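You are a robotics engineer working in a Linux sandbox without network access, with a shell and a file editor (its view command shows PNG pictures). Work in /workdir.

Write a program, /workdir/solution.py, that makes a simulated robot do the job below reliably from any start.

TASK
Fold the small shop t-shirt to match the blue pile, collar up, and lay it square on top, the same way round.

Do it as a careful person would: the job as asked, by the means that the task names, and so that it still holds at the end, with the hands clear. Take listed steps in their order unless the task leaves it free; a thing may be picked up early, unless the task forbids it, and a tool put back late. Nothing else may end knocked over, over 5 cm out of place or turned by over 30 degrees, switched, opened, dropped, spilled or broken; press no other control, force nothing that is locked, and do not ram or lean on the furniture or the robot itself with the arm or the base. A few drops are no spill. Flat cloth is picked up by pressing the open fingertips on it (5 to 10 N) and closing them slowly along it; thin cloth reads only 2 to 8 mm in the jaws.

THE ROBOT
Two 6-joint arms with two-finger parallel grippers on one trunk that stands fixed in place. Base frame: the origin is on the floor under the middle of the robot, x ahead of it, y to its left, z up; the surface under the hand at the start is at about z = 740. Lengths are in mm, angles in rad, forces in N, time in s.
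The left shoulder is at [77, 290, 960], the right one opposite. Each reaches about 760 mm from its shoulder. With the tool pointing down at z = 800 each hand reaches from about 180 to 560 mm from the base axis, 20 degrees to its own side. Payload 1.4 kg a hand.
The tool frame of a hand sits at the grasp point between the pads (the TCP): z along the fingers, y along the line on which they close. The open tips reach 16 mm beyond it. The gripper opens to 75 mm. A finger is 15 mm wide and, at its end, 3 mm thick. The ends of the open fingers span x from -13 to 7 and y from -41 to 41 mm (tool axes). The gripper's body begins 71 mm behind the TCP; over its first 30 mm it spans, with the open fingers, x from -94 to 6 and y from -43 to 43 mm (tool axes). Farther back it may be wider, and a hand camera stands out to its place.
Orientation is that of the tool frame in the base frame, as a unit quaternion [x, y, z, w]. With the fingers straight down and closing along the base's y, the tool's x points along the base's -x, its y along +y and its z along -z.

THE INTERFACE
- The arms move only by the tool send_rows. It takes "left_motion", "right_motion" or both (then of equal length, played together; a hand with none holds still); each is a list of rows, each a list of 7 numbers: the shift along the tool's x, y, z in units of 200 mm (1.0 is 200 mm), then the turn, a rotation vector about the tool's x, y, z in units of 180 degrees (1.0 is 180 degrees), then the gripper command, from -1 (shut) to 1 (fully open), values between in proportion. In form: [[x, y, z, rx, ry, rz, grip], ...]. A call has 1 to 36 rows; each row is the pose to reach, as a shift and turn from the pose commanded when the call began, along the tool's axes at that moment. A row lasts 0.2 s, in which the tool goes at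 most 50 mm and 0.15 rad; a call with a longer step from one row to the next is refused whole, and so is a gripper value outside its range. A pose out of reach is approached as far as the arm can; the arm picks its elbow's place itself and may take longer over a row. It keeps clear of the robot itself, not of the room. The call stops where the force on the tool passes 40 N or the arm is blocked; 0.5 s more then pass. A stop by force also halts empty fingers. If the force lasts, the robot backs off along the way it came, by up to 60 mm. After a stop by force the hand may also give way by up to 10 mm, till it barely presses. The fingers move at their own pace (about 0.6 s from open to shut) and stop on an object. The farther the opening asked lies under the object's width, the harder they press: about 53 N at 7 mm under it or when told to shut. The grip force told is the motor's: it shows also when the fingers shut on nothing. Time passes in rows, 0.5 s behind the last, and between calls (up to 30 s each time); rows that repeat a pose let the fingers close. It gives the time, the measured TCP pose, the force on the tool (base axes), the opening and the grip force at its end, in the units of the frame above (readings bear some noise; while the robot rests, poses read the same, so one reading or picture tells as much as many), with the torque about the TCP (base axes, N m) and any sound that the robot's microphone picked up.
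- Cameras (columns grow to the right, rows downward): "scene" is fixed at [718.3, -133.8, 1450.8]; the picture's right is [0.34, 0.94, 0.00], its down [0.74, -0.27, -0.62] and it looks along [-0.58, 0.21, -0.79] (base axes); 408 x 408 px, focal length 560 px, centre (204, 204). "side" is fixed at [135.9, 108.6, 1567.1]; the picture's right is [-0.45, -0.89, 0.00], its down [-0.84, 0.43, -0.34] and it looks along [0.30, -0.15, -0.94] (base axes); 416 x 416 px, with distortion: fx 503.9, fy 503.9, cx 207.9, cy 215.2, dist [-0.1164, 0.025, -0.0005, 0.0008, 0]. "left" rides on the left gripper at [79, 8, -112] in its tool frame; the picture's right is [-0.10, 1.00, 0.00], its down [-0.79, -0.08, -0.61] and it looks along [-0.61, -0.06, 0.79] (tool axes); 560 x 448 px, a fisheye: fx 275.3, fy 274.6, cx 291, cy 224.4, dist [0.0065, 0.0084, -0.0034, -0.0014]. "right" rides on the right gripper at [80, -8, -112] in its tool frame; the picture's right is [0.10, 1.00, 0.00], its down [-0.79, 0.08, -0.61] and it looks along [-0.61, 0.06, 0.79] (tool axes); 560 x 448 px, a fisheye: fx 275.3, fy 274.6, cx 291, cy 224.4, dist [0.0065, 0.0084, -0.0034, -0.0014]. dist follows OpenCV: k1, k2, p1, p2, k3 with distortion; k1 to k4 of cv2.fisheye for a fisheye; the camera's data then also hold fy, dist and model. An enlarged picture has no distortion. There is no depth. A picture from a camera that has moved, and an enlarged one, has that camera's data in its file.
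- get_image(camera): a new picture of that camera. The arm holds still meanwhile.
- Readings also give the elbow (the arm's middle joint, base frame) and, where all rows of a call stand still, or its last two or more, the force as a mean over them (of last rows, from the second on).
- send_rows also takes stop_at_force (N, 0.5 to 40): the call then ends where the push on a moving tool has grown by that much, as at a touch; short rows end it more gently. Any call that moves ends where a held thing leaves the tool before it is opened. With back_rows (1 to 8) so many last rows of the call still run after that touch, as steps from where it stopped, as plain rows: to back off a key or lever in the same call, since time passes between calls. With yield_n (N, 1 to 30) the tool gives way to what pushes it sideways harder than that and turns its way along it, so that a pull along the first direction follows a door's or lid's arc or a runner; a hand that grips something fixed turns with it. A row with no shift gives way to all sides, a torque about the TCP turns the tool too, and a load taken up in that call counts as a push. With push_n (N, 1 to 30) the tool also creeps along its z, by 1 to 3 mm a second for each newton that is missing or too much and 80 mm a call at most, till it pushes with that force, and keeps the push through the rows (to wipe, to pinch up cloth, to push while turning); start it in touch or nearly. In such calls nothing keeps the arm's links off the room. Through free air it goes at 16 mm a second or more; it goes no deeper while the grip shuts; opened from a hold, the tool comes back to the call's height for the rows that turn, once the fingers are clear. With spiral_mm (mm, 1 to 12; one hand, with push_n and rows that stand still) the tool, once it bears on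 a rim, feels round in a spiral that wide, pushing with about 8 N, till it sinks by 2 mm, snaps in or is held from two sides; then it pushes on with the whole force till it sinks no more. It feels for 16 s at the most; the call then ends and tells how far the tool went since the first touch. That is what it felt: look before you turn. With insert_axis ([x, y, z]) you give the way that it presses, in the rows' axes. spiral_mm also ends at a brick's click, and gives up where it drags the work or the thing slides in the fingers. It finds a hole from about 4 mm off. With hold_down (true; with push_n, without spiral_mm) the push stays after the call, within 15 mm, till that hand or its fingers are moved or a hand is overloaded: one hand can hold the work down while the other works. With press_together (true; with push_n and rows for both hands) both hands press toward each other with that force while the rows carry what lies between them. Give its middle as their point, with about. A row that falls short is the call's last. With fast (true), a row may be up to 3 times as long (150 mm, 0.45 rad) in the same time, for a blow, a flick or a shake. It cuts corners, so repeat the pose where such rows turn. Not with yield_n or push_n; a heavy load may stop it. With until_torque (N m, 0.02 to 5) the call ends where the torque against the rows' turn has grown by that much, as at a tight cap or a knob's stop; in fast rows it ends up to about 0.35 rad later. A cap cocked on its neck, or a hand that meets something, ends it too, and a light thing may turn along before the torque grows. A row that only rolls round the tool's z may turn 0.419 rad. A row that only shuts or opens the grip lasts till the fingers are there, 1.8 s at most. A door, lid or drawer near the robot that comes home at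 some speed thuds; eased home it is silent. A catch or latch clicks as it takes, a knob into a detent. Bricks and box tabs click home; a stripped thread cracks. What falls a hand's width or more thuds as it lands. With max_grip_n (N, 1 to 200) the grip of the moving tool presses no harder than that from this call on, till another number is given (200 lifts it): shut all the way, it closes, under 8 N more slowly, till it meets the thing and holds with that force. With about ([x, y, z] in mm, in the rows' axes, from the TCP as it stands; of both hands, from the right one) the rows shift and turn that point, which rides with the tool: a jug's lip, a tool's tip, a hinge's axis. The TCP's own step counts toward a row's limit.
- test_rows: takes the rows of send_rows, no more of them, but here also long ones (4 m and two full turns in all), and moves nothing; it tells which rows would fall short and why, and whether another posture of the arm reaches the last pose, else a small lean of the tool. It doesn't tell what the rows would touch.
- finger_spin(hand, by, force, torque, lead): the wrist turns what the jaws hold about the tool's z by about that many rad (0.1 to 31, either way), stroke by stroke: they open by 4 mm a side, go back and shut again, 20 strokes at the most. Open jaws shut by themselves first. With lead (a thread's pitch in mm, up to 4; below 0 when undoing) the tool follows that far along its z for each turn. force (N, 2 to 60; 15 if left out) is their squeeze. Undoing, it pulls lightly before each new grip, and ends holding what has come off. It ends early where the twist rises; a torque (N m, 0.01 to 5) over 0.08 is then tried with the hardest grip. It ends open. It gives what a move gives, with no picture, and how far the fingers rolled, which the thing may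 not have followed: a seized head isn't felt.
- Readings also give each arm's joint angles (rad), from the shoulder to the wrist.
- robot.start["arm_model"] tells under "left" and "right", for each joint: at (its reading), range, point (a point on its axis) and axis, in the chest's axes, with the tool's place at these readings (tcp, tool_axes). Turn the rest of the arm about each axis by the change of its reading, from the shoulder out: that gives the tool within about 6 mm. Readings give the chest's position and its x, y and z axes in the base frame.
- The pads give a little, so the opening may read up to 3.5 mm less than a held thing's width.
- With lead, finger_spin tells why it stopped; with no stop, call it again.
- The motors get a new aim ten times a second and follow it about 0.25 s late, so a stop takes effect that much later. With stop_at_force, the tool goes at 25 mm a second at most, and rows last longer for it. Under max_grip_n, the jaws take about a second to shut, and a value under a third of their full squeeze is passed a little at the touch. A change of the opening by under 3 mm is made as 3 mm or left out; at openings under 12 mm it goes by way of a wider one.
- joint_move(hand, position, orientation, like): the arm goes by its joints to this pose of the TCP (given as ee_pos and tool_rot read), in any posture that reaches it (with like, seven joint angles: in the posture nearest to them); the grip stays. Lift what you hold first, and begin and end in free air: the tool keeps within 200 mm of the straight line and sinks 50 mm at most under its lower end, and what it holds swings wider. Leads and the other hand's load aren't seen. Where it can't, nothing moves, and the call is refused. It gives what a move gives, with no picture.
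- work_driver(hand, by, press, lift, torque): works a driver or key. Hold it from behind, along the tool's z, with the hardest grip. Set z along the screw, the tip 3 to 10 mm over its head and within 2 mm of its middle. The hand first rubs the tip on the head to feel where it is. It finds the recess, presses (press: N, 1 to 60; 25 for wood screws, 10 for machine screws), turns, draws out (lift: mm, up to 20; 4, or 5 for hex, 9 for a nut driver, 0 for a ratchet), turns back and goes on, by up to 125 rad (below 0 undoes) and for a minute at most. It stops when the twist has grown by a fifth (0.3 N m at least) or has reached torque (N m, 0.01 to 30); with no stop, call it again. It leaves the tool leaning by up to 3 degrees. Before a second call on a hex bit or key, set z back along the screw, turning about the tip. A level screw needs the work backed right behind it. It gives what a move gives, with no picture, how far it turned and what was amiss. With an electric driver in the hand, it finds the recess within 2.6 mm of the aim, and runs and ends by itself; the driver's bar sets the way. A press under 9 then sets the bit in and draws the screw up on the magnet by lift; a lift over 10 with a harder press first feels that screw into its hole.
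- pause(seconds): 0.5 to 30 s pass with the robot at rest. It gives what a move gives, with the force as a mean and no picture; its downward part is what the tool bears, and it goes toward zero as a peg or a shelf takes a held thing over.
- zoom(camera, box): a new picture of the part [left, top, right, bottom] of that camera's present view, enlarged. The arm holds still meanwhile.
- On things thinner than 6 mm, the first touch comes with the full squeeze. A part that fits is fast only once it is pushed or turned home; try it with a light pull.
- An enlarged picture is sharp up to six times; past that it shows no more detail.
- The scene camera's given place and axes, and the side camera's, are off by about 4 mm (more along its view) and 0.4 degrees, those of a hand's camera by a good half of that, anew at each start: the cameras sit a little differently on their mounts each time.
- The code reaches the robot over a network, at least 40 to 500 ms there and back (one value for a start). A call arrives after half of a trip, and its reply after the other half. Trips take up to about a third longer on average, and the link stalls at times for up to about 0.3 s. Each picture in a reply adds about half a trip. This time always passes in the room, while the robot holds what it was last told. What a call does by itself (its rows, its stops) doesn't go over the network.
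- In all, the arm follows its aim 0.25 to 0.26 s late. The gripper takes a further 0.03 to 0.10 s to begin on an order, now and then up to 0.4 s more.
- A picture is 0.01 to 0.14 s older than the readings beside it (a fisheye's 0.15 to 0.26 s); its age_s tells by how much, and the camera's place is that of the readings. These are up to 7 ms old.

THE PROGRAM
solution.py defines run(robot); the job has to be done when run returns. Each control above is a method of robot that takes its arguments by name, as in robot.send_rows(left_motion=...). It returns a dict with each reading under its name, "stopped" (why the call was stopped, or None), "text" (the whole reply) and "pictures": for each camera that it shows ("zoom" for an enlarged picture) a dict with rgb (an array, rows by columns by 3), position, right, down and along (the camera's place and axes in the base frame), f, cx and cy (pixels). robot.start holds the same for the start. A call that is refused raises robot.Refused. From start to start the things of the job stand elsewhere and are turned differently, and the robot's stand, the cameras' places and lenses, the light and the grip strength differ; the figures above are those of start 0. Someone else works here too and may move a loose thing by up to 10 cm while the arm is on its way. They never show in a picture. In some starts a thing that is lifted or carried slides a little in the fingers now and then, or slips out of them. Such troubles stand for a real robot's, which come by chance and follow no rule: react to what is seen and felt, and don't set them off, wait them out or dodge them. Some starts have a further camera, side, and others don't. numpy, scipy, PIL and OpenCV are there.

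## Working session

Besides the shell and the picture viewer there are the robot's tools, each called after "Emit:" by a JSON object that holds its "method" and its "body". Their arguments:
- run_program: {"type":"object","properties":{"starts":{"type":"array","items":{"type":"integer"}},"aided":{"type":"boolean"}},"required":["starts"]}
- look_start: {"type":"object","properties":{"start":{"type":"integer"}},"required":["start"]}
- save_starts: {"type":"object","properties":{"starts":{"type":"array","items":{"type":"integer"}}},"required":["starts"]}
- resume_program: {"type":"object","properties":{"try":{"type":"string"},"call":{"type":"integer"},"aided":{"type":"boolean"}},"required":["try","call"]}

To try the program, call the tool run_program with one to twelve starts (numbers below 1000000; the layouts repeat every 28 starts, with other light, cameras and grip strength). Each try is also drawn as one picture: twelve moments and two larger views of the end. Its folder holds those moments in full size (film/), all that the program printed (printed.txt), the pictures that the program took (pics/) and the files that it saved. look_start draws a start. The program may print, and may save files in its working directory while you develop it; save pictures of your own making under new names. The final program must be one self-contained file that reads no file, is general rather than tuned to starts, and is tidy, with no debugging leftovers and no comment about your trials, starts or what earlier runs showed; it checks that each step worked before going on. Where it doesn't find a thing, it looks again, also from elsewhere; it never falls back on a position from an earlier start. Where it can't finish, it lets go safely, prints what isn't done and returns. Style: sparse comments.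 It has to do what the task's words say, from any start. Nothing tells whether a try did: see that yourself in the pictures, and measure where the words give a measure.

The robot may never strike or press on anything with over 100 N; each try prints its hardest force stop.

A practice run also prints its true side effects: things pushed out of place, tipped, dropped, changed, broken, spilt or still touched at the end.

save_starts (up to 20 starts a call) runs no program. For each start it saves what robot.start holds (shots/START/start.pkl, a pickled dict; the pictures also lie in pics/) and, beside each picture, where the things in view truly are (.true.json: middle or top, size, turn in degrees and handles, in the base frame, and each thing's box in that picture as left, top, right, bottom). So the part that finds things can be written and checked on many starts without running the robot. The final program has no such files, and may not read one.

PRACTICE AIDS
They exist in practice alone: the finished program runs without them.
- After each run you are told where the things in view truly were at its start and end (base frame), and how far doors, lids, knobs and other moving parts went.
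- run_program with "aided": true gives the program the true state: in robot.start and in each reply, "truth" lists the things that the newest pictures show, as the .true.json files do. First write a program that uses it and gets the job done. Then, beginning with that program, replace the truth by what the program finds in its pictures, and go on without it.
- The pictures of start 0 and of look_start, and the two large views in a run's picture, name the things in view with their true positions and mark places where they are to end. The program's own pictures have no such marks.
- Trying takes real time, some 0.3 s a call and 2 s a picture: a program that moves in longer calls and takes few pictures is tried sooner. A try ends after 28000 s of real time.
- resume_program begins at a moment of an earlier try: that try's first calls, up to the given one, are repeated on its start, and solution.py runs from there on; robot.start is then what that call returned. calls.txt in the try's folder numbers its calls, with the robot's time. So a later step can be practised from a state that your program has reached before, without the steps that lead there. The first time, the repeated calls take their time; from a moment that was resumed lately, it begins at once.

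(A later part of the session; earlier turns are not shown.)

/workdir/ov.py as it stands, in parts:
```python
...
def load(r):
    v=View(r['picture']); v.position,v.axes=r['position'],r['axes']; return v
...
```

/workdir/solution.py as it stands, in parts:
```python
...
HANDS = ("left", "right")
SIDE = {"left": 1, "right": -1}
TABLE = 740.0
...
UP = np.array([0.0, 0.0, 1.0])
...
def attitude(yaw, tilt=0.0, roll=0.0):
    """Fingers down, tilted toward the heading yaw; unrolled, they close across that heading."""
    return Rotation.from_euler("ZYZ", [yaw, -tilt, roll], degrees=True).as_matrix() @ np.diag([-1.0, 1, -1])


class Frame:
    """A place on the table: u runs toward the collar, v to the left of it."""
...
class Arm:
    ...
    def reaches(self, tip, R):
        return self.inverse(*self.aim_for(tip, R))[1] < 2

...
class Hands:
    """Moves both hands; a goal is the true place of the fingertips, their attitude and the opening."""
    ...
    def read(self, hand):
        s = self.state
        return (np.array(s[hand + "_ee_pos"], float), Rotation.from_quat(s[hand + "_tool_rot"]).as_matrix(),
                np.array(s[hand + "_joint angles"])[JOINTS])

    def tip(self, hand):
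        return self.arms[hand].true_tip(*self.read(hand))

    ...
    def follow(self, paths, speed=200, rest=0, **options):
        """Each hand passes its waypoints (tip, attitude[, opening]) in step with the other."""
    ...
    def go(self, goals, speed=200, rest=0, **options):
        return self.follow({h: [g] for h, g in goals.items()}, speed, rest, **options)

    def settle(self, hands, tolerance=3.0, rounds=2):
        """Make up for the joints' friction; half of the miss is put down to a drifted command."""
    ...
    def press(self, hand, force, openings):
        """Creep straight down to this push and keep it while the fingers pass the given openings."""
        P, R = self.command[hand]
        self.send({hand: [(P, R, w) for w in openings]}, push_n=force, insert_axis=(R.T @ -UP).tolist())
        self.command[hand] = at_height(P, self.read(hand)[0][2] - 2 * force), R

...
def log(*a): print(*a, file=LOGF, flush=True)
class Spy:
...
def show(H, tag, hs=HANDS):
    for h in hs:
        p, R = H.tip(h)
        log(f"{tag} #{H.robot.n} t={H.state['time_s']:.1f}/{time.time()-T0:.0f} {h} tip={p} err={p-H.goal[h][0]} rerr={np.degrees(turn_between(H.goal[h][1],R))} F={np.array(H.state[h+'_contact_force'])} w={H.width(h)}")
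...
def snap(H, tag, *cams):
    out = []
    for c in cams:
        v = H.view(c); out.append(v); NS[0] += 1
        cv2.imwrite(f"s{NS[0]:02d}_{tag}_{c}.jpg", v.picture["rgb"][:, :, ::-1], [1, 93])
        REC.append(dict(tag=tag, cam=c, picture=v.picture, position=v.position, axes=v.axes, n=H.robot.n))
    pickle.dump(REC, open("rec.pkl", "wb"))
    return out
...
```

```bash
cd /workdir; cat src/b_view.py
```

```text
class View:
    """A picture, its camera's pose, and which of its pixels show cloth or table."""

    def __init__(self, picture, arm=None, q=None):
        self.picture, self.arm = picture, arm
        self.given = np.array(picture["position"], float), np.c_[picture["right"], picture["down"], picture["along"]]
        self.pivot, self.basis = self.given[0], None
        if arm:
            self.pivot, self.basis = arm.forward(q)[0], arm.basis(q)
        self.extra = np.zeros(6)
        self.update()
        rgb = cv2.GaussianBlur(picture["rgb"].astype(np.float32), (0, 0), 0.8)
        self.blueness = (rgb[..., 2] - rgb[..., 0]) / (rgb.sum(2) + 15)
        self.blue = cv2.morphologyEx(np.uint8(self.blueness > 0.11), cv2.MORPH_OPEN, np.ones((3, 3), np.uint8))
        self.wood = np.uint8(self.blueness < -0.12)

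    def update(self):
        twist = self.extra + (self.basis @ self.arm.error if self.arm else 0)
        R = turn(twist[:3])
        self.position, self.axes = self.pivot + twist[3:] + R @ (self.given[0] - self.pivot), R @ self.given[1]

    def project(self, points):
        c = self.picture
        x, y, z = np.moveaxis((np.asarray(points, float) - self.position) @ self.axes, -1, 0)
        k = c.get("dist")
        if c.get("model") == "fisheye":
            r = np.hypot(x, y) + 1e-9
            t = np.arctan2(r, z)
            gain = t * np.polyval([*k[3::-1], 1], t * t) / r
            a, b, seen = x * gain, y * gain, t < 1.05
        else:
            a, b = x / np.maximum(z, 1e-3), y / np.maximum(z, 1e-3)
            r2 = a * a + b * b
            seen = (z > 0) & (r2 < 1.2)
            if k is not None:
                gain = np.polyval([k[4], k[1], k[0], 1], r2)
                a, b = (a * gain + 2 * k[2] * a * b + k[3] * (r2 + 2 * a * a),
                        b * gain + 2 * k[3] * a * b + k[2] * (r2 + 2 * b * b))
        return np.where(seen, c["cx"] + c["f"] * a, -99), np.where(seen, c["cy"] + c.get("fy", c["f"]) * b, -99)

    def rays(self, pixels):
        c = self.picture
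        p = (pixels - [c["cx"], c["cy"]]) / [c["f"], c.get("fy", c["f"])]
        k = c.get("dist")
        if c.get("model") == "fisheye":
            t = r = np.linalg.norm(p, axis=1) + 1e-9
            for _ in range(5):
                t = r / np.polyval([*k[3::-1], 1], t * t)
            return np.c_[p * (np.sin(t) / r)[:, None], np.cos(t)]
        if k is not None and len(p):
            p = cv2.undistortPoints(p[:, None], np.eye(3), np.array(k, float))[:, 0]
        d = np.c_[p, np.ones(len(p))]
        return d / np.linalg.norm(d, axis=1)[:, None]

    def on_plane(self, rays, z):
        d = rays @ self.axes.T
        return self.position + d * ((z - self.position[2]) / np.minimum(d[:, 2], -0.05))[:, None]

    def sample(self, image, points):
        u, v = self.project(points)
        return cv2.remap(image, np.float32(u - 0.5), np.float32(v - 0.5), cv2.INTER_LINEAR)

    def edges(self):
        """Rays to the border between cloth and table, and to points just outside it."""
        s, kernel = self.blueness, np.ones((7, 7), np.uint8)
        near = (cv2.dilate(self.blue, kernel) & cv2.dilate(self.wood, kernel)).astype(bool)
        slope = np.dstack(np.gradient(cv2.GaussianBlur(s, (0, 0), 1.5))[::-1])
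        pixels, outward = [], []
        for dx, dy in ((1, 0), (0, 1)):
            a, b = s[:-1, :-1], s[dy:s.shape[0] - 1 + dy, dx:s.shape[1] - 1 + dx]
            y, x = np.nonzero((a * b < 0) & near[:-1, :-1])
            pixels.append(np.c_[x, y] + 0.5 + np.outer(a[y, x] / (a[y, x] - b[y, x]), [dx, dy]))
            outward.append(-slope[y, x])
        pixels, outward = np.vstack(pixels)[::2], np.vstack(outward)[::2]
        outward /= np.linalg.norm(outward, axis=1)[:, None] + 1e-9
        return self.rays(pixels), self.rays(pixels + outward[:, ::-1] * [1, -1])

    def ground_edges(self, z, edges=None):
        """Border points on the plane z, their outward normals, and how far one pixel shifts them."""
        rays, along = edges or self.edges()
        points = self.on_plane(rays, z)
        tangent = (self.on_plane(along, z) - points)[:, :2]
        normals = tangent[:, ::-1] * [1, -1] / (np.linalg.norm(tangent, axis=1)[:, None] + 1e-9)
        sight = points - self.position
        slant = np.hypot(1, (sight[:, :2] * normals).sum(1) / sight[:, 2])
        return points, normals, np.linalg.norm(sight, axis=1) / self.picture["f"] * slant


class Map:
    """The table from above, as the votes of several views: above 0 cloth, below 0 table."""

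    LOW, HIGH = np.array([60.0, -900.0]), np.array([960.0, 700.0])

    def __init__(self, views, z=CLOTH, cell=3.0):
        self.cell = cell
        x, y = np.meshgrid(*[np.arange(a, b, cell) for a, b in zip(self.LOW, self.HIGH)], indexing="ij")
        self.points = np.dstack([x, y, np.full(x.shape, z)])
        self.votes, total = np.zeros(x.shape), np.zeros(x.shape)
        for view in views:
            sight = self.points - view.position
            weight = sight[..., 2] ** 2 / (sight ** 2).sum(2) ** 2 * view.picture["f"] ** 2
            vote = view.sample(np.float32(view.blue) - view.wood, self.points)
            self.votes += weight * vote
            total += weight * np.abs(vote)
        self.votes /= total + 1e-3

    def index(self, p):
        return (np.asarray(p)[..., :2] - self.LOW) / self.cell


class Shirt:
    """The outline of the flat shirt, from the hem's corner round to the middle of the neck."""

    TYPICAL = np.array([(0, 182), (294, 183), (279, 219), (383, 283), (452, 168), (490, 70), (503, 56), (490, 35), (485, 0)], float)

    def __init__(self, frame, half=None):
        self.frame, self.half = frame, self.TYPICAL.copy() if half is None else half

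    def outline(self):
        return np.vstack([self.half, self.half[-2::-1] * [1, -1]])

    @classmethod
    def search(cls, views):
        top = Map(views, cell=10.0)
        best = (-1, None)
        for angle in range(-180, 180, 5):
            shape = np.zeros((81, 81), np.uint8)
            corners = (cls(None).outline() - [260, 0]) @ spin(angle).T / top.cell + 40
            cv2.fillPoly(shape, [np.int32(corners[:, ::-1].round())], 1)
            kernel = np.float32(2 * shape) - cv2.dilate(shape, np.ones((9, 9), np.uint8))
            score = cv2.filter2D(top.votes, -1, kernel / np.abs(kernel).sum(), borderType=cv2.BORDER_CONSTANT)
            i = np.unravel_index(score.argmax(), score.shape)
            if score[i] > best[0]:
                best = score[i], Frame(Frame(top.points[i], angle)(-260, 0), angle)
        return cls(best[1]) if best[0] > 0.4 else None


def nearest_sides(points, normals, polygon):
    """For each point the nearest side that faces its way: index, fraction along, distance, normal."""
    sides = np.roll(polygon, -1, 0) - polygon
    facing = sides[:, ::-1] * [-1, 1] / np.linalg.norm(sides, axis=1)[:, None]
    offset = points[:, None] - polygon
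    t = np.clip((offset * sides).sum(2) / (sides ** 2).sum(1), 0, 1)
    distance = np.linalg.norm(offset - t[..., None] * sides, axis=2) + 1e3 * (normals @ facing.T < 0.6)
    k = distance.argmin(1)
    rows = np.arange(len(k))
    return k, t[rows, k], distance[rows, k], facing[k]


def calibrate(shirt, views, arms):
    """Fit the shirt's place and shape and the errors of arms and cameras to the outlines seen."""
    n, m = len(shirt.half), len(Arm.PRIOR)
    first_view = 5 + 2 * n + 2 * m
    free = np.full((n, 2), 4.0)
    free[0, 0] = free[-1, 1] = 0.01
    prior = np.r_[500, 500, 1, 0.05, 0.05, free.ravel(), Arm.PRIOR, Arm.PRIOR,
                  np.concatenate([[0.005] * 3 + [1.5] * 3 if v.arm else [0.005] * 3 + [3] * 3 for v in views])]
    x, guess = np.zeros(len(prior)), shirt.frame
    edges = [v.edges() for v in views]
    vertex = np.r_[np.arange(n), np.arange(n - 2, -1, -1)]
    mirror = np.c_[np.ones(2 * n - 1), np.where(np.arange(2 * n - 1) < n, 1, -1)]
    slots = {arm: slice(5 + 2 * n + i * m, 5 + 2 * n + (i + 1) * m) for i, arm in enumerate(arms.values())}
    for gate in (40, 30, 20, 12, 8, 5, 3, 2, 2, 2, None):
        shirt.frame = Frame(guess.origin + x[:2], guess.angle + np.degrees(x[2]))
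        shirt.half = Shirt.TYPICAL * (1 + x[3:5]) + x[5:5 + 2 * n].reshape(n, 2)
        for arm, slot in slots.items():
            arm.error = x[slot].copy()
        for i, view in enumerate(views):
            view.extra = x[first_view + 6 * i:first_view + 6 * i + 6].copy()
            view.update()
        if gate is None:
            return shirt
        H, g = np.diag(prior ** -2.0), -x / prior ** 2
        polygon, R = shirt.outline(), spin(shirt.frame.angle)
        for i, view in enumerate(views):
            points, normals, blur = view.ground_edges(CLOTH, edges[i])
            local = shirt.frame.local(points)
            k, t, distance, facing = nearest_sides(local, normals @ R, polygon)
            miss = ((local - polygon[k]) * facing).sum(1)
            J = np.zeros((len(k), len(x)))
            normal = facing @ R.T
            J[:, :2], J[:, 2] = -normal, local[:, 1] * facing[:, 0] - local[:, 0] * facing[:, 1]
            for end, share in ((k, 1 - t), ((k + 1) % len(polygon), t)):
                pull = -facing * mirror[end] * share[:, None]
                J[:, 3:5] += pull * Shirt.TYPICAL[vertex[end]]
                for axis in (0, 1):
                    J[np.arange(len(k)), 5 + 2 * vertex[end] + axis] += pull[:, axis]
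            sight = points - view.position
            push = np.c_[normal, -(sight[:, :2] * normal).sum(1) / sight[:, 2]]
            twist = np.c_[np.cross(points - view.pivot, push), push]
            J[:, first_view + 6 * i:first_view + 6 * i + 6] = twist
            if view.arm:
                J[:, slots[view.arm]] = twist @ view.basis
            scale = np.hypot(gate, blur)
            weight = (distance < 4 * scale) / (1 + (distance / scale) ** 2) / (5 * scale) ** 2
            H, g = H + J.T @ (J * weight[:, None]), g - J.T @ (weight * miss)
        x = x + np.linalg.solve(H, g)
```

```bash
cd /workdir; cat src/c_hands.py src/dbg.py src/x_common.py src/e4.py; cat ov.py tile.py
```

```text
class Hands:
    """Moves both hands; a goal is the true place of the fingertips, their attitude and the opening."""

    def __init__(self, robot):
        self.robot, self.state = robot, robot.start
        self.arms = {h: Arm(h, robot.start) for h in HANDS}
        self.command = {h: self.read(h)[:2] for h in HANDS}
        self.opening = {h: self.width(h) for h in HANDS}
        self.goal = {h: self.tip(h) for h in HANDS}

    def read(self, hand):
        s = self.state
        return (np.array(s[hand + "_ee_pos"], float), Rotation.from_quat(s[hand + "_tool_rot"]).as_matrix(),
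                np.array(s[hand + "_joint angles"])[JOINTS])

    def tip(self, hand):
        return self.arms[hand].true_tip(*self.read(hand))

    def width(self, hand):
        return self.state[hand + "_width"]

    def view(self, camera):
        picture = self.robot.get_image(camera=camera)["pictures"][camera]
        return View(picture, self.arms[camera], self.read(camera)[2]) if camera in HANDS else View(picture)

    def send(self, rows, **options):
        """Play rows of (TCP, attitude, opening); False if the robot stopped them."""
        for first in range(0, len(next(iter(rows.values()))), 36):
            part = {h: r[first:first + 36] for h, r in rows.items()}
            motions = {}
            for hand, poses in part.items():
                P, R = self.command[hand]
                motions[hand + "_motion"] = [
                    np.r_[R.T @ (p - P) / 200, R.T @ turn_between(R, r) / np.pi, np.clip(w / 37.5 - 1, -1, 1)].tolist()
                    for p, r, w in poses]
            self.state = self.robot.send_rows(**motions, **options)
            for hand, poses in part.items():
                p, r, self.opening[hand] = poses[-1]
                self.command[hand] = self.read(hand)[:2] if self.state["stopped"] else (p, r)
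            if self.state["stopped"]:
                return False
        return True

    def follow(self, paths, speed=200, rest=0, **options):
        """Each hand passes its waypoints (tip, attitude[, opening]) in step with the other."""
        rows = {h: [(*self.command[h], self.opening[h])] for h in paths}
        for points in zip(*paths.values()):
            aims = {h: (*self.arms[h].aim_for(*p[:2]), p[2] if len(p) > 2 else rows[h][-1][2]) for h, p in zip(paths, points)}
            steps = max(max(np.linalg.norm(P - rows[h][-1][0]) / (0.2 * speed),
                            np.linalg.norm(turn_between(rows[h][-1][1], R)) / 0.14) for h, (P, R, _) in aims.items())
            steps = max(1, int(np.ceil(steps)))
            for hand, (P, R, w) in aims.items():
                p, r, w0 = rows[hand][-1]
                swing = turn_between(r, R)
                rows[hand] += [(p + (P - p) * t, turn(swing * t) @ r, w0 + (w - w0) * t) for t in np.arange(1, steps + 1) / steps]
        self.goal.update({h: p[-1][:2] for h, p in paths.items()})
        return self.send({h: r[1:] + r[-1:] * rest for h, r in rows.items()}, **options)

    def go(self, goals, speed=200, rest=0, **options):
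        return self.follow({h: [g] for h, g in goals.items()}, speed, rest, **options)

    def settle(self, hands, tolerance=3.0, rounds=2):
        """Make up for the joints' friction; half of the miss is put down to a drifted command."""
        for _ in range(rounds):
            miss = {h: self.goal[h][0] - self.tip(h)[0] for h in hands}
            miss = {h: m * min(1, 30 / np.linalg.norm(m)) for h, m in miss.items() if np.linalg.norm(m) > tolerance}
            if not miss:
                return
            self.send({h: [(self.command[h][0] + m, self.command[h][1], self.opening[h])] for h, m in miss.items()})
            for hand, m in miss.items():
                self.command[hand] = self.command[hand][0] - m / 2, self.command[hand][1]

    def press(self, hand, force, openings):
        """Creep straight down to this push and keep it while the fingers pass the given openings."""
        P, R = self.command[hand]
        self.send({hand: [(P, R, w) for w in openings]}, push_n=force, insert_axis=(R.T @ -UP).tolist())
        self.command[hand] = at_height(P, self.read(hand)[0][2] - 2 * force), R

import os, pickle, time
np.set_printoptions(precision=1, suppress=True, linewidth=170)
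T0 = time.time(); LOGF = open("log.txt", "w"); REC = []
def log(*a): print(*a, file=LOGF, flush=True)
class Spy:
    def __init__(s, r): s.r = r; s.start = r.start; s.Refused = r.Refused; s.n = 0; s.truth = r.start.get("truth")
    def __getattr__(s, name):
        def call(**k):
            o = getattr(s.r, name)(**k); s.n += 1
            if o.get("truth") and o.get("pictures"): s.truth = o["truth"]
            if o.get("stopped"): log("  !!", s.n, o["stopped"][:200])
            ex = [l for l in o["text"].split("\n") if not l.startswith(("left", "right", "time_s", "chest", "stopped", "taken", "pictures"))]
            if ex and name != "get_image": log("  >>", s.n, ex)
            return o
        return call
def show(H, tag, hs=HANDS):
    for h in hs:
        p, R = H.tip(h)
        log(f"{tag} #{H.robot.n} t={H.state['time_s']:.1f}/{time.time()-T0:.0f} {h} tip={p} err={p-H.goal[h][0]} rerr={np.degrees(turn_between(H.goal[h][1],R))} F={np.array(H.state[h+'_contact_force'])} w={H.width(h)}")
NS = [0]
def snap(H, tag, *cams):
    out = []
    for c in cams:
        v = H.view(c); out.append(v); NS[0] += 1
        cv2.imwrite(f"s{NS[0]:02d}_{tag}_{c}.jpg", v.picture["rgb"][:, :, ::-1], [1, 93])
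        REC.append(dict(tag=tag, cam=c, picture=v.picture, position=v.position, axes=v.axes, n=H.robot.n))
    pickle.dump(REC, open("rec.pkl", "wb"))
    return out
def start_number():
    import re
    return os.getcwd()

def survey(H):
    views = [View(H.state["pictures"][h], H.arms[h], H.read(h)[2]) for h in HANDS]
    fixed = [c for c in H.state["pictures"] if c not in HANDS]
    for k, (p, yaw, tilt, roll) in enumerate((((480, 150, 900), -20, 15, 20), ((420, 250, 955), -5, 10, -70), ((300, 400, 930), 20, 0, -60))):
        H.go({h: (np.array(p) * [1, SIDE[h], 1], attitude(yaw * SIDE[h], tilt, roll * SIDE[h]), 20) for h in HANDS}, 240, rest=1)
        views += [H.view(h) for h in HANDS]
    views += [H.view(c) for c in fixed]
    shirt = calibrate(Shirt.search(views), views, H.arms)
    H.goal = {h: H.tip(h) for h in HANDS}
    log("shirt", shirt.frame.origin, shirt.frame.angle, shirt.half.ravel())
    pickle.dump(dict(err={h: H.arms[h].error for h in HANDS}, origin=shirt.frame.origin, angle=shirt.frame.angle), open("cal.pkl", "wb"))
    return shirt

def lean(H, h, tip, yaw, lo=0):
    for tilt in range(lo, 46, 5):
        R = attitude(yaw, tilt)
        if H.arms[h].reaches(tip + 15 * unit(at_height(tip[:2] - H.arms[h].base, 0)) + 15 * UP, R): break
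    return R

def pinch(H, goals, opening=36, force=6, via=60, pics=True):
    H.follow({h: [(p + via * UP, R, opening), (p + 14 * UP, R, opening)] for h, (p, R) in goals.items()})
    H.settle(goals); show(H, "hover", goals)
    for h in goals:
        H.press(h, force, [opening] * 8); show(H, "pressed", [h])
        if pics: snap(H, "pressed", h)
        H.press(h, force, [opening * .6, opening * .3, 0, 0]); show(H, "closed", [h])
        if pics: snap(H, "closed", h)

def arc(a, b, apex, end, n=8):
    return [at_height(a + (b - a) * (1 - np.cos(t)) / 2, TABLE + apex * np.sin(t) ** 1.3 + end * t / np.pi + 4) for t in np.linspace(0, np.pi, n + 1)[1:]]
def blend(Ra, Rb, t): return turn(turn_between(Ra, Rb) * t) @ Ra
def park(H):
    H.follow({h: [(at_height(H.goal[h][0], max(H.goal[h][0][2], 850)), H.goal[h][1]), (np.array([320, 430 * SIDE[h], 930]), attitude(20 * SIDE[h], 0, -60 * SIDE[h]))] for h in HANDS}, 240)

def carry(H, moves, sweep):
    paths = {}
    for h, (a, b, Rb, apex) in moves.items():
        pts = arc(a, b, apex, 10); Ra = H.goal[h][1]
        paths[h] = [(p, blend(Ra, Rb, (i + 1) / len(pts))) for i, p in enumerate(pts)]
    H.follow(paths, 120); show(H, "carried", moves)
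    snap(H, "carried", "side", *moves)
    H.follow({h: [(p[-1][0], p[-1][1], 40), (p[-1][0] + sweep, p[-1][1], 40), (p[-1][0] + sweep + 70 * UP, p[-1][1], 40)] for h, p in paths.items()}, 120)
    snap(H, "released", *moves)

def run(robot):
    key = round(float(robot.start["pictures"]["scene"]["position"][0]), 1)
    var = KEYS[key]; log("variant", var, os.getcwd())
    H = Hands(Spy(robot)); S = survey(H).frame
    for h in ("right", "left"):
        s = SIDE[h]; o = "left" if h == "right" else "right"; A = S.angle
        inward = (S(0, 0) - S(0, s))
        sa, sb = S(355, s * 250), S(355, -s * 22)
        Rsa, Rsb = lean(H, h, sa, A), lean(H, h, sb, A - 25 * s)
        if var in (0, 1):
            ha, hb = S(22, s * 168), S(22, s * 50)
            Rh = attitude(A + s * 90, 15); op = 36
            if var == 1: ha, hb = S(45, s * 170), S(45, s * 42)
            H.go({h: (sa + 120 * UP, Rsa), o: (S(60, -s * 60, 880), attitude(A + s * 60, 10))}, 240)
            pinch(H, {h: (sa, Rsa), o: (ha, Rh)})
            carry(H, {h: (sa, sb, Rsb, 110), o: (ha, hb, attitude(A + s * 90, 0), 50)}, 25 * inward)
        else:
            ha, hb = S(25, s * 168), S(25, s * 58)
            Rh = attitude(A, -12)
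            steps = [(sa, Rsa, sb, Rsb, 110), (ha, Rh, hb, Rh, 45)]
            if var == 3: steps = steps[::-1]
            if var == 4:
                steps = [(S(200, s * 168), attitude(A, 0), S(200, s * 56), attitude(A, 10), 50)] + steps
            for a, Ra, b, Rb, apex in steps:
                pinch(H, {h: (a, Ra)}, via=100)
                carry(H, {h: (a, b, Rb, apex)}, 25 * inward)
                snap(H, "step", "side")
                if var == 4 and apex == 110: break
        park(H); snap(H, "side", "side", h)
import pickle,sys,glob,os
exec(open('/workdir/src/a_base.py').read()+open('/workdir/src/b_view.py').read())
from tile import tile
def load(r):
    v=View(r['picture']); v.position,v.axes=r['position'],r['axes']; return v
def orth(v,z=748,box=(150,800,-300,300),res=1.25,grid=True):
    X,Y=np.meshgrid(np.arange(box[1],box[0],-res),np.arange(box[3],box[2],-res),indexing='ij')
    u,w=v.project(np.dstack([X,Y,np.full(X.shape,z)]))
    im=cv2.remap(v.picture['rgb'],np.float32(u-.5),np.float32(w-.5),cv2.INTER_CUBIC)[:,:,::-1].copy()
    im=np.uint8(np.clip(im*(110/max(np.mean(im[im.sum(2)>0]),1)),0,255))
    if grid:
      for x in range(-900,1000,50):
        for y in range(-900,1000,50):
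            cv2.circle(im,(int((box[3]-y)/res),int((box[1]-x)/res)),2 if x%100==0 and y%100==0 else 1,(0,255,255) if y else (0,0,255),-1)
    return im
if __name__=='__main__':
    # ov.py cols H z x0,x1,y0,y1 run:index ...
    ims=[]; box=eval(sys.argv[4])
    for a in sys.argv[5:]:
        d,ks=a.split(':'); R=pickle.load(open(glob.glob(f'/workdir/runs/{d}')[-1]+'/rec.pkl','rb'))
        for k in ks.split(','):
            r=R[int(k)-1 if int(k)>0 else int(k)]; im=orth(load(r),float(sys.argv[3]),box,(box[1]-box[0])/int(sys.argv[2])); cv2.putText(im,f"{d[-8:]} {k} {r['tag']} {r['cam']}",(4,16),0,.5,(255,255,255),1); ims.append(im)
    c=int(sys.argv[1])
    while len(ims)%c: ims.append(ims[0]*0)
    cv2.imwrite('/workdir/v/t.png',np.vstack([np.hstack(ims[i:i+c]) for i in range(0,len(ims),c)]))
import sys,cv2,numpy as np,glob,os
def tile(files,out,cols=3,H=400):
    ims=[]
    for f in files:
        im=cv2.imread(f) if isinstance(f,str) else f
        W=int(H*1.25); s=min(H/im.shape[0],W/im.shape[1]); im=cv2.resize(im,None,fx=s,fy=s,interpolation=cv2.INTER_AREA if s<1 else cv2.INTER_CUBIC)
        c=np.zeros((H,W,3),np.uint8); c[:im.shape[0],:im.shape[1]]=im[:H,:W]
        if isinstance(f,str): cv2.putText(c,os.path.basename(f)[:-4],(4,16),0,0.55,(0,255,255),2)
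        ims.append(c)
    while len(ims)%cols: ims.append(np.zeros_like(ims[0]))
    cv2.imwrite(out,np.vstack([np.hstack(ims[i:i+cols]) for i in range(0,len(ims),cols)]))
if __name__=='__main__':
    tile(sys.argv[3:],'/workdir/v/t.png',int(sys.argv[1]),int(sys.argv[2]))
```

```bash
cd /workdir; ls runs/009_start253 runs/009_start253/film; cat runs/009_start253/log.txt | head -80; tail -5 runs/009_start253/calls.txt; ls start0 start0/pics; cat start0/pics/000_scene.true.json 2>/dev/null | head -60; ls shots/0 shots/0/pics
```

```text
runs/009_start253:
cal.pkl
calls.txt
film
film.png
log.txt
pics
printed.txt
rec.pkl
s01_pressed_right.jpg
s02_closed_right.jpg
s03_carried_side.jpg
s04_carried_right.jpg
s05_released_right.jpg
s06_step_side.jpg
s07_pressed_right.jpg
s08_closed_right.jpg
s09_carried_side.jpg
s10_carried_right.jpg
s11_released_right.jpg
s12_step_side.jpg
s13_side_side.jpg
s14_side_right.jpg
s15_pressed_left.jpg
s16_closed_left.jpg
s17_carried_side.jpg
s18_carried_left.jpg
s19_released_left.jpg
s20_step_side.jpg
s21_pressed_left.jpg
s22_closed_left.jpg
s23_carried_side.jpg
s24_carried_left.jpg
s25_released_left.jpg
s26_step_side.jpg
s27_side_side.jpg
s28_side_left.jpg
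solution.py

runs/009_start253/film:
00_0s.png
01_7s.png
02_14s.png
03_21s.png
04_26s.png
05_36s.png
06_49s.png
07_55s.png
08_63s.png
09_78s.png
10_89s.png
11_89s.png
variant 3 /workdir/runs/009_start253
shirt [240.4  -8.4] -3.1816436022951864 [ -0.  182.4 295.3 182.5 279.8 220.4 383.6 285.3 452.5 169.1 490.7  70.5 503.3  56.6 490.6  35.1 485.4   0. ]
hover #14 t=12.1/14 right tip=[ 259.4 -175.4  752.3] err=[ 3.3  2.1 -3.7] rerr=[-0.3 -0.4  0.2] F=[-0.9 -2.1  0.4] w=35.9
pressed #15 t=14.2/19 right tip=[ 258.5 -175.7  741.9] err=[  2.4   1.8 -14.1] rerr=[-0.6  0.2  0.1] F=[-2.3 -3.3  9. ] w=35.6
closed #17 t=16.2/29 right tip=[ 258.  -169.9  741.6] err=[  1.9   7.6 -14.4] rerr=[ 0.9  0.8 -0.3] F=[-1.9 -2.5  8.7] w=3.5
carried #19 t=18.7/43 right tip=[264.  -72.1 757.1] err=[ 1.8 -4.5  3.1] rerr=[-0.8 -0.1  0.1] F=[-2.5 -2.5  0.5] w=3.3
hover #27 t=26.2/58 right tip=[ 589.7 -276.2  759.1] err=[8.7 1.5 3.1] rerr=[ 0.8 -1.8  0. ] F=[-6.7  0.1  1.2] w=37.4
pressed #28 t=28.5/62 right tip=[ 589.6 -277.2  740. ] err=[  8.6   0.5 -16. ] rerr=[ 0.8 -1.3 -0. ] F=[0.1 1.4 1.6] w=34.3
closed #30 t=31.0/73 right tip=[ 590.6 -276.9  737.4] err=[  9.5   0.8 -18.6] rerr=[ 0.9 -1.5  0.1] F=[-3.6  0.1  6.7] w=1.1
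carried #32 t=36.1/97 right tip=[601.8  -9.7 754.6] err=[ 5.7 -3.6  0.6] rerr=[ 0.9  0.4 -1.1] F=[-0.1 -0.2  2.1] w=1.1
hover #43 t=46.5/119 left tip=[277.  157.1 752.9] err=[ 2.2 -0.9 -3.1] rerr=[ 0.3 -0.4 -0.3] F=[0.1 1.1 0.5] w=37.0
pressed #44 t=48.7/128 left tip=[279.1 155.7 746.1] err=[ 4.4 -2.3 -9.9] rerr=[-0.1 -0.9 -0.1] F=[-0.2  2.2  9.5] w=37.0
closed #46 t=55.3/159 left tip=[277.5 147.4 746.4] err=[  2.8 -10.6  -9.6] rerr=[-2.1 -0.2  0.4] F=[-2.1  1.2  8.5] w=2.2
carried #48 t=57.6/171 left tip=[268.2  52.7 757.4] err=[-0.5  4.5  3.4] rerr=[ 0.5 -0.2 -0.3] F=[-3.2  2.4  1.9] w=2.2
hover #56 t=65.0/190 left tip=[617.5 222.  758.9] err=[8.7 0.5 2.9] rerr=[-0.  -1.1  0.2] F=[-8.8  1.4  1. ] w=37.2
pressed #57 t=67.1/196 left tip=[616.  222.9 747.8] err=[ 7.2  1.4 -8.2] rerr=[ 0.1 -0.6  0.2] F=[-5.7  1.4  4.4] w=37.2
closed #59 t=78.5/239 left tip=[621.9 219.8 747.3] err=[13.1 -1.7 -8.7] rerr=[-0.9 -1.9 -0.2] F=[-5.6 -0.3  8.6] w=2.0
carried #61 t=83.6/259 left tip=[604.  -49.8 758.9] err=[10.3  0.2  4.9] rerr=[-1.2 -1.1  0.9] F=[ 0.8 -0.4  3. ] w=1.8
65 85.8 s get_image
66 86.0 s get_image
67 89.3 s send_rows
68 89.3 s get_image
69 89.4 s get_image
start0:
pics

start0/pics:
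000_left.json
000_left.png
000_right.json
000_right.png
000_scene.json
000_scene.png
000_side.json
000_side.png
shots/0:
pics
start.pkl

shots/0/pics:
000_left.json
000_left.png
000_left.true.json
000_right.json
000_right.png
000_right.true.json
000_scene.json
000_scene.png
000_scene.true.json
000_side.json
000_side.png
000_side.true.json
```

View /workdir/start0/pics/000_scene.png

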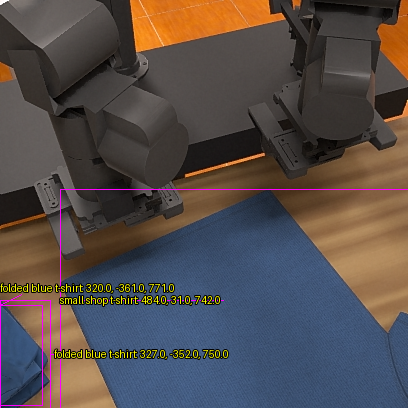

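View /workdir/runs/009_start253/film.png

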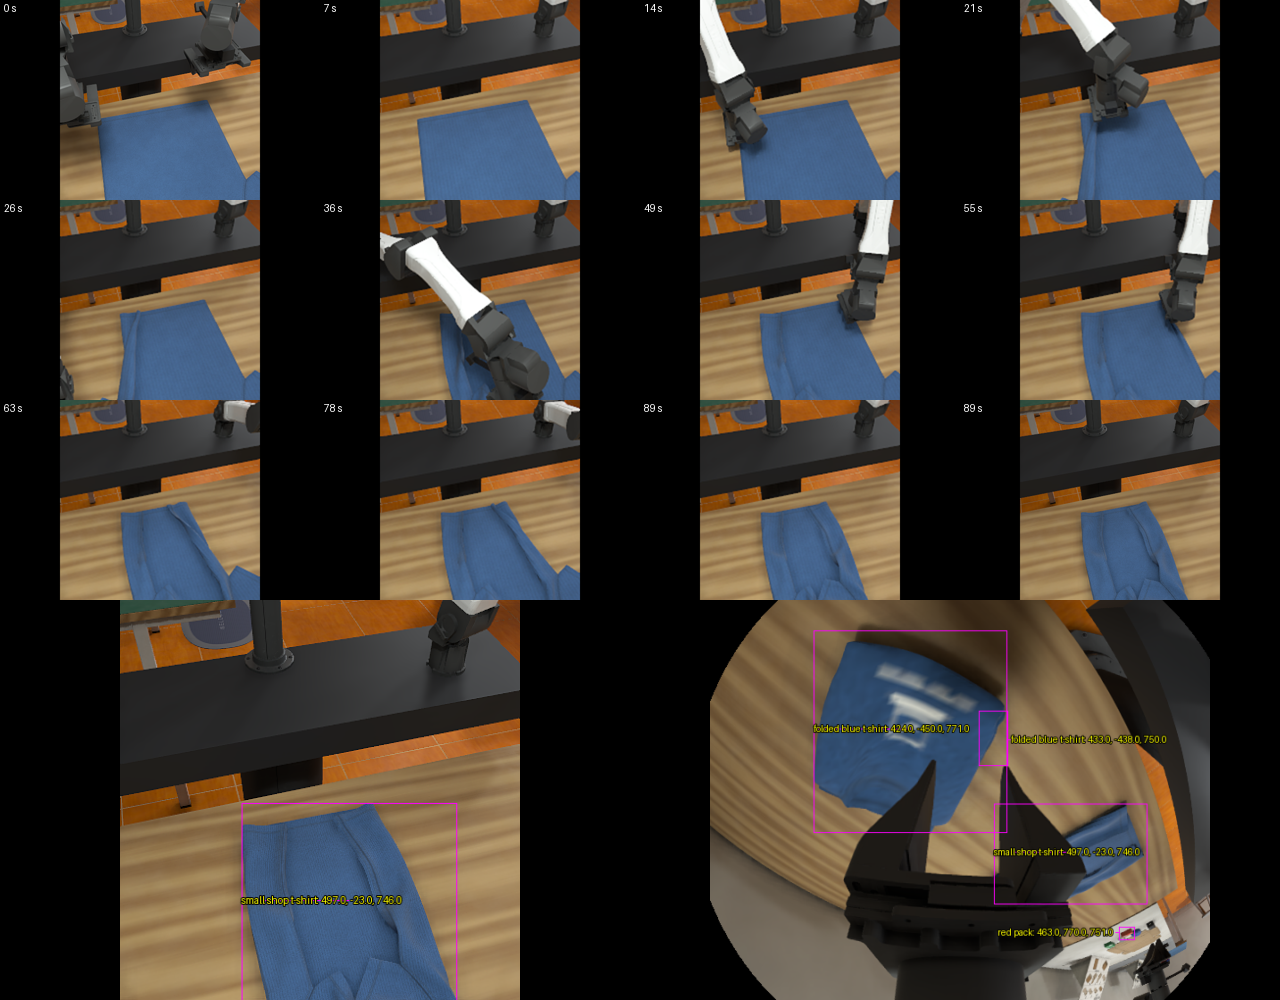

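```bash
cd /workdir; cat shots/0/pics/000_right.true.json | python3 -c "import json,sys; print(json.dumps(json.load(sys.stdin)))"; python3 - <<'E'
import json,glob
for s in range(28):
    sh=None;pl=[]
    for f in glob.glob(f'shots/{s}/pics/*.true.json'):
        d=json.load(open(f))
        d=d if isinstance(d,list) else d.get('things',d)
        for t in d:
            if 'small' in t['name']: sh=t
            elif 'folded' in t['name']: 
                k=(tuple(t['centre']),t.get('yaw'))
                if k not in pl: pl.append(k)
    print(s, sh and (sh.get('neck'),sh.get('own_corners')), sorted(pl,key=lambda k:-k[0][2])[:1])
E
```

```text
{"time_s": 0.0, "things": [{"name": "small shop t-shirt", "centre": [484.0, 31.0, 742.0], "corners": [[200.0, 172.0, 743.0], [255.0, -188.0, 742.0], [651.0, -221.0, 743.0], [568.0, 322.0, 743.0]], "top_z": 747.0, "own_corners": [[255.0, -188.0, 742.0], [200.0, 172.0, 743.0], [568.0, 322.0, 743.0], [651.0, -221.0, 743.0]], "lies_open": 1.0, "neck": [705.0, 65.0, 742.0], "box": [208, 43, 517, 304]}, {"name": "folded blue t-shirt", "centre": [320.0, -361.0, 771.0], "size": [215.0, 244.0, 21.0], "yaw": -67.0, "tilt": 0, "foot_top_z": [761.0, 781.0], "box": [-24, -45, 206, 198]}, {"name": "folded blue t-shirt", "centre": [327.0, -352.0, 750.0], "size": [215.0, 244.0, 21.0], "yaw": -69.0, "tilt": 0, "foot_top_z": [738.0, 762.0], "box": [57, -34, 210, 182]}]}
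0 ([705.0, 65.0, 742.0], [[255.0, -188.0, 742.0], [200.0, 172.0, 743.0], [568.0, 322.0, 743.0], [651.0, -221.0, 743.0]]) [((320.0, -361.0, 771.0), -67.0)]
1 ([729.0, -35.0, 742.0], [[236.0, -192.0, 742.0], [255.0, 172.0, 743.0], [646.0, 244.0, 743.0], [617.0, -304.0, 743.0]]) [((424.0, -450.0, 771.0), -70.0)]
2 ([698.0, 172.0, 742.0], [[321.0, -181.0, 742.0], [182.0, 156.0, 743.0], [503.0, 389.0, 743.0], [714.0, -118.0, 743.0]]) [((336.0, -332.0, 771.0), -64.0)]
3 ([779.0, 148.0, 742.0], [[289.0, -19.0, 742.0], [301.0, 346.0, 743.0], [691.0, 425.0, 743.0], [673.0, -124.0, 743.0]]) [((462.0, -398.0, 771.0), -114.0)]
4 ([759.0, -66.0, 742.0], [[272.0, -240.0, 742.0], [279.0, 125.0, 743.0], [667.0, 210.0, 743.0], [657.0, -339.0, 743.0]]) []
5 ([684.0, 97.0, 742.0], [[216.0, -123.0, 742.0], [188.0, 241.0, 743.0], [566.0, 363.0, 743.0], [609.0, -184.0, 743.0]]) [((370.0, -360.0, 771.0), -81.0)]
6 ([700.0, -4.0, 742.0], [[249.0, -255.0, 742.0], [195.0, 106.0, 743.0], [564.0, 253.0, 743.0], [645.0, -290.0, 743.0]]) [((378.0, -466.0, 771.0), -93.0)]
7 ([742.0, 174.0, 742.0], [[287.0, -73.0, 742.0], [238.0, 289.0, 743.0], [608.0, 432.0, 743.0], [683.0, -111.0, 743.0]]) [((553.0, -400.0, 771.0), -82.0)]
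8 ([687.0, 8.0, 742.0], [[306.0, -341.0, 742.0], [171.0, -3.0, 743.0], [495.0, 226.0, 743.0], [699.0, -283.0, 743.0]]) [((442.0, -534.0, 771.0), -88.0)]
9 ([684.0, 49.0, 742.0], [[187.0, -91.0, 742.0], [218.0, 272.0, 743.0], [611.0, 331.0, 743.0], [564.0, -216.0, 743.0]]) []
10 ([753.0, 90.0, 742.0], [[292.0, -145.0, 742.0], [252.0, 218.0, 743.0], [626.0, 352.0, 743.0], [686.0, -194.0, 743.0]]) [((410.0, -412.0, 771.0), -79.0)]
11 ([676.0, 49.0, 742.0], [[181.0, -100.0, 742.0], [206.0, 264.0, 743.0], [598.0, 330.0, 743.0], [561.0, -218.0, 743.0]]) [((338.0, -439.0, 771.0), -101.0)]
12 ([730.0, 67.0, 742.0], [[248.0, -120.0, 742.0], [245.0, 245.0, 743.0], [631.0, 341.0, 743.0], [635.0, -208.0, 743.0]]) [((414.0, -452.0, 771.0), -88.0)]
13 ([721.0, 9.0, 742.0], [[272.0, -248.0, 742.0], [215.0, 112.0, 743.0], [582.0, 265.0, 743.0], [669.0, -278.0, 743.0]]) []
14 ([719.0, 7.0, 742.0], [[224.0, -140.0, 742.0], [250.0, 224.0, 743.0], [643.0, 288.0, 743.0], [602.0, -260.0, 743.0]]) [((423.0, -468.0, 771.0), -61.0)]
15 ([703.0, 104.0, 742.0], [[205.0, -36.0, 742.0], [237.0, 328.0, 743.0], [630.0, 386.0, 743.0], [582.0, -161.0, 743.0]]) [((416.0, -401.0, 771.0), -114.0)]
16 ([758.0, 143.0, 742.0], [[312.0, -119.0, 742.0], [250.0, 241.0, 743.0], [616.0, 397.0, 743.0], [708.0, -144.0, 743.0]]) [((440.0, -367.0, 771.0), -98.0)]
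17 ([711.0, 39.0, 742.0], [[226.0, -140.0, 742.0], [229.0, 225.0, 743.0], [616.0, 315.0, 743.0], [612.0, -234.0, 743.0]]) [((374.0, -472.0, 771.0), -79.0)]
18 ([683.0, 100.0, 742.0], [[189.0, -53.0, 742.0], [211.0, 311.0, 743.0], [602.0, 380.0, 743.0], [569.0, -168.0, 743.0]]) [((316.0, -448.0, 771.0), -77.0)]
19 ([770.0, 98.0, 742.0], [[301.0, -119.0, 742.0], [275.0, 245.0, 743.0], [653.0, 365.0, 743.0], [694.0, -183.0, 743.0]]) [((534.0, -435.0, 771.0), -108.0)]
20 ([685.0, 83.0, 742.0], [[272.0, -228.0, 742.0], [169.0, 122.0, 743.0], [514.0, 319.0, 743.0], [669.0, -208.0, 743.0]]) []
21 ([730.0, 195.0, 742.0], [[341.0, -146.0, 742.0], [213.0, 196.0, 743.0], [543.0, 418.0, 743.0], [735.0, -96.0, 743.0]]) [((332.0, -329.0, 771.0), -84.0)]
22 ([688.0, 74.0, 742.0], [[321.0, -290.0, 742.0], [172.0, 43.0, 743.0], [487.0, 285.0, 743.0], [711.0, -216.0, 743.0]]) [((314.0, -455.0, 771.0), -109.0)]
23 ([699.0, -53.0, 742.0], [[255.0, -316.0, 742.0], [191.0, 43.0, 743.0], [556.0, 201.0, 743.0], [652.0, -340.0, 743.0]]) [((336.0, -504.0, 771.0), -74.0)]
24 ([722.0, 82.0, 742.0], [[264.0, -158.0, 742.0], [220.0, 204.0, 743.0], [592.0, 342.0, 743.0], [659.0, -203.0, 743.0]]) [((373.0, -378.0, 771.0), -81.0)]
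25 ([720.0, 95.0, 742.0], [[286.0, -185.0, 742.0], [208.0, 171.0, 743.0], [567.0, 343.0, 743.0], [683.0, -194.0, 743.0]]) []
26 ([711.0, 1.0, 742.0], [[275.0, -277.0, 742.0], [200.0, 80.0, 743.0], [559.0, 250.0, 743.0], [673.0, -288.0, 743.0]]) [((371.0, -593.0, 771.0), -107.0)]
27 ([777.0, 124.0, 742.0], [[314.0, -107.0, 742.0], [277.0, 256.0, 743.0], [652.0, 387.0, 743.0], [708.0, -159.0, 743.0]]) []
```

```bash
cd /workdir; cat > build.py <<'E'
import sys
# usage: build.py part part ...
open('solution.py','w').write(''.join(open(f'src/{f}.py').read() for f in ['a_base','b_view','c_hands','dbg','x_common']+sys.argv[1:]))
E
cat >> src/x_common.py <<'E'

def resumed(robot, run):
    num = run.split("start")[1]
    s0 = pickle.load(open(f"/workdir/shots/{num}/start.pkl", "rb"))
    spy = Spy(robot); spy.start = {**s0, **robot.start}
    H = Hands(spy); cal = pickle.load(open(f"/workdir/runs/{run}/cal.pkl", "rb"))
    for h in HANDS: H.arms[h].error = cal["err"][h]
    H.goal = {h: H.tip(h) for h in HANDS}
    return H, Frame(cal["origin"], cal["angle"])

def pinch2(H, goals, opening=36, force=6, via=60, pics=True, rows=12):
    H.follow({h: [(p + via * UP, R, opening), (p + 16 * UP, R, opening)] for h, (p, R) in goals.items()})
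    H.settle(goals); show(H, "hover", goals)
    for h in goals:
        H.press(h, force, [opening] * rows); show(H, "pressed", [h])
        if pics: snap(H, "pressed", h)
        H.press(h, force, [opening * .6, opening * .3, 0, 0]); show(H, "closed", [h])
        if pics: snap(H, "closed", h)
E
cat > src/e5.py <<'E'

def run(robot):
    H, S = resumed(robot, "009_start253"); A = S.angle
    R = {h: attitude(A - 90 * SIDE[h], 22) for h in HANDS}
    for h in HANDS: log(h, [H.arms[h].reaches(S(u, 78 * SIDE[h], z), R[h]) for u, z in ((12, 742), (40, 1020), (200, 950), (340, 760))])
    H.go({h: (S(40, 150 * SIDE[h], 880), R[h], 36) for h in HANDS}, 240)
    pinch2(H, {h: (S(16, 78 * SIDE[h]), R[h]) for h in HANDS})
    def both(pts, speed=120):
        H.follow({h: [(S(u, 78 * SIDE[h], TABLE + z), R[h]) for u, z in pts] for h in HANDS}, speed, rest=1); show(H, "moved")
    both([(20, 60), (20, 160), (20, 270)])
    snap(H, "up", "side", "scene", *HANDS)
    both([(90, 255), (160, 220), (220, 170)])
    snap(H, "over", "side", "scene", *HANDS)
    both([(280, 110), (320, 50)])
    snap(H, "down", "side", "scene", *HANDS)
E
python3 build.py e5; sed -n 60,69p runs/009_start253/calls.txt
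```

```text
60 78.5 s get_image
61 83.6 s send_rows
62 83.7 s get_image
63 83.8 s get_image
64 85.8 s send_rows
65 85.8 s get_image
66 86.0 s get_image
67 89.3 s send_rows
68 89.3 s get_image
69 89.4 s get_image
```

Emit:
{"method": "resume_program", "body": {"try": "009_start253", "call": 67, "aided": true}}

```text
start 253: the program ran to its end; ended at 115 s after 27 calls; force stops 0; side effects: st shirt is still touched; picture: runs/010_start253/film.png
truly, at the start (base frame, mm): small shop t-shirt middle [505.0, -23.0, 742.0], its own corners (two of the hem, then the upper outer ends) [[236.0, -192.0, 742.0], [255.0, 172.0, 743.0], [646.0, 244.0, 743.0], [617.0, -304.0, 743.0]], the middle of its top edge [729.0, -35.0, 742.0], 100% lying open; folded blue t-shirt middle [424.0, -450.0, 771.0], turned -70.0 degrees; folded blue t-shirt middle [433.0, -438.0, 750.0], turned -73.0 degrees
truly, at the end (base frame, mm): small shop t-shirt middle [454.0, -26.0, 761.0], its own corners (two of the hem, then the upper outer ends) [[537.0, -61.0, 854.0], [549.0, 11.0, 831.0], [458.0, -50.0, 751.0], [458.0, -14.0, 757.0]], the middle of its top edge [574.0, -33.0, 742.0], 28% lying open; folded blue t-shirt middle [433.0, -438.0, 750.0], turned -73.0 degrees; folded blue t-shirt middle [424.0, -450.0, 771.0], turned -70.0 degrees
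```

```bash
cd /workdir; cat runs/010_start253/log.txt; python3 tile.py 4 330 runs/010_start253/s*.jpg
```

```text
left [np.True_, np.True_, np.True_, np.False_]
right [np.True_, np.True_, np.True_, np.True_]
hover #4 t=95.1/278 left tip=[261.8  67.7 754.2] err=[ 1.  -0.9 -3.8] rerr=[ 0.7  1.  -2.2] F=[-2.5  0.6 -0.8] w=36.7
hover #4 t=95.1/278 right tip=[254.6 -85.5 755.7] err=[ 2.5  1.6 -2.3] rerr=[-0.2 -0.4  0.8] F=[ 1.  -0.4  0.1] w=36.1
pressed #5 t=98.1/294 left tip=[261.9  68.1 749.2] err=[ 1.2 -0.5 -8.8] rerr=[ 0.9  1.2 -2.3] F=[-3.   2.1  9.5] w=36.5
closed #7 t=100.2/305 left tip=[270.   64.  748.7] err=[ 9.2 -4.6 -9.3] rerr=[ 0.2 -0.2 -2.2] F=[-4.   2.9  8.6] w=3.1
pressed #9 t=103.3/324 right tip=[254.7 -85.1 750.8] err=[ 2.6  2.  -7.2] rerr=[-0.3 -0.2  0.5] F=[-1.3 -3.3  9.2] w=35.9
closed #11 t=105.4/338 right tip=[262.9 -82.1 750.7] err=[10.8  5.  -7.3] rerr=[ 0.  -2.3  0.1] F=[-0.4 -2.3  9. ] w=3.7
moved #13 t=108.9/363 left tip=[ 262.    68.  1007.3] err=[-2.7 -0.4 -2.7] rerr=[ 0.8  0.9 -2.3] F=[-1.1  1.7 -2.5] w=3.1
moved #13 t=108.9/363 right tip=[ 258.3  -84.4 1003.4] err=[ 2.2  3.  -6.6] rerr=[-1.2 -0.7  0.6] F=[ 1.  -0.9 -3.5] w=3.7
moved #18 t=112.5/386 left tip=[450.2  53.7 911.5] err=[-14.2  -3.6   1.5] rerr=[ 1.7  1.1 -2. ] F=[-7.7  2.  -2.2] w=3.1
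moved #18 t=112.5/386 right tip=[445.  -98.1 912.7] err=[-10.8   0.4   2.7] rerr=[-1.8 -0.1  0.1] F=[-5.8 -2.3 -1.1] w=3.7
moved #23 t=114.8/399 left tip=[525.5  43.1 841.2] err=[-38.8  -8.6  51.2] rerr=[ 1.  -0.4 -2. ] F=[-2.5  0.6  1.2] w=3.1
moved #23 t=114.8/399 right tip=[ 528.3 -100.8  827. ] err=[-27.3   3.2  37. ] rerr=[-1.5 -0.   0.4] F=[-7.2 -1.2 -1.3] w=3.7
```

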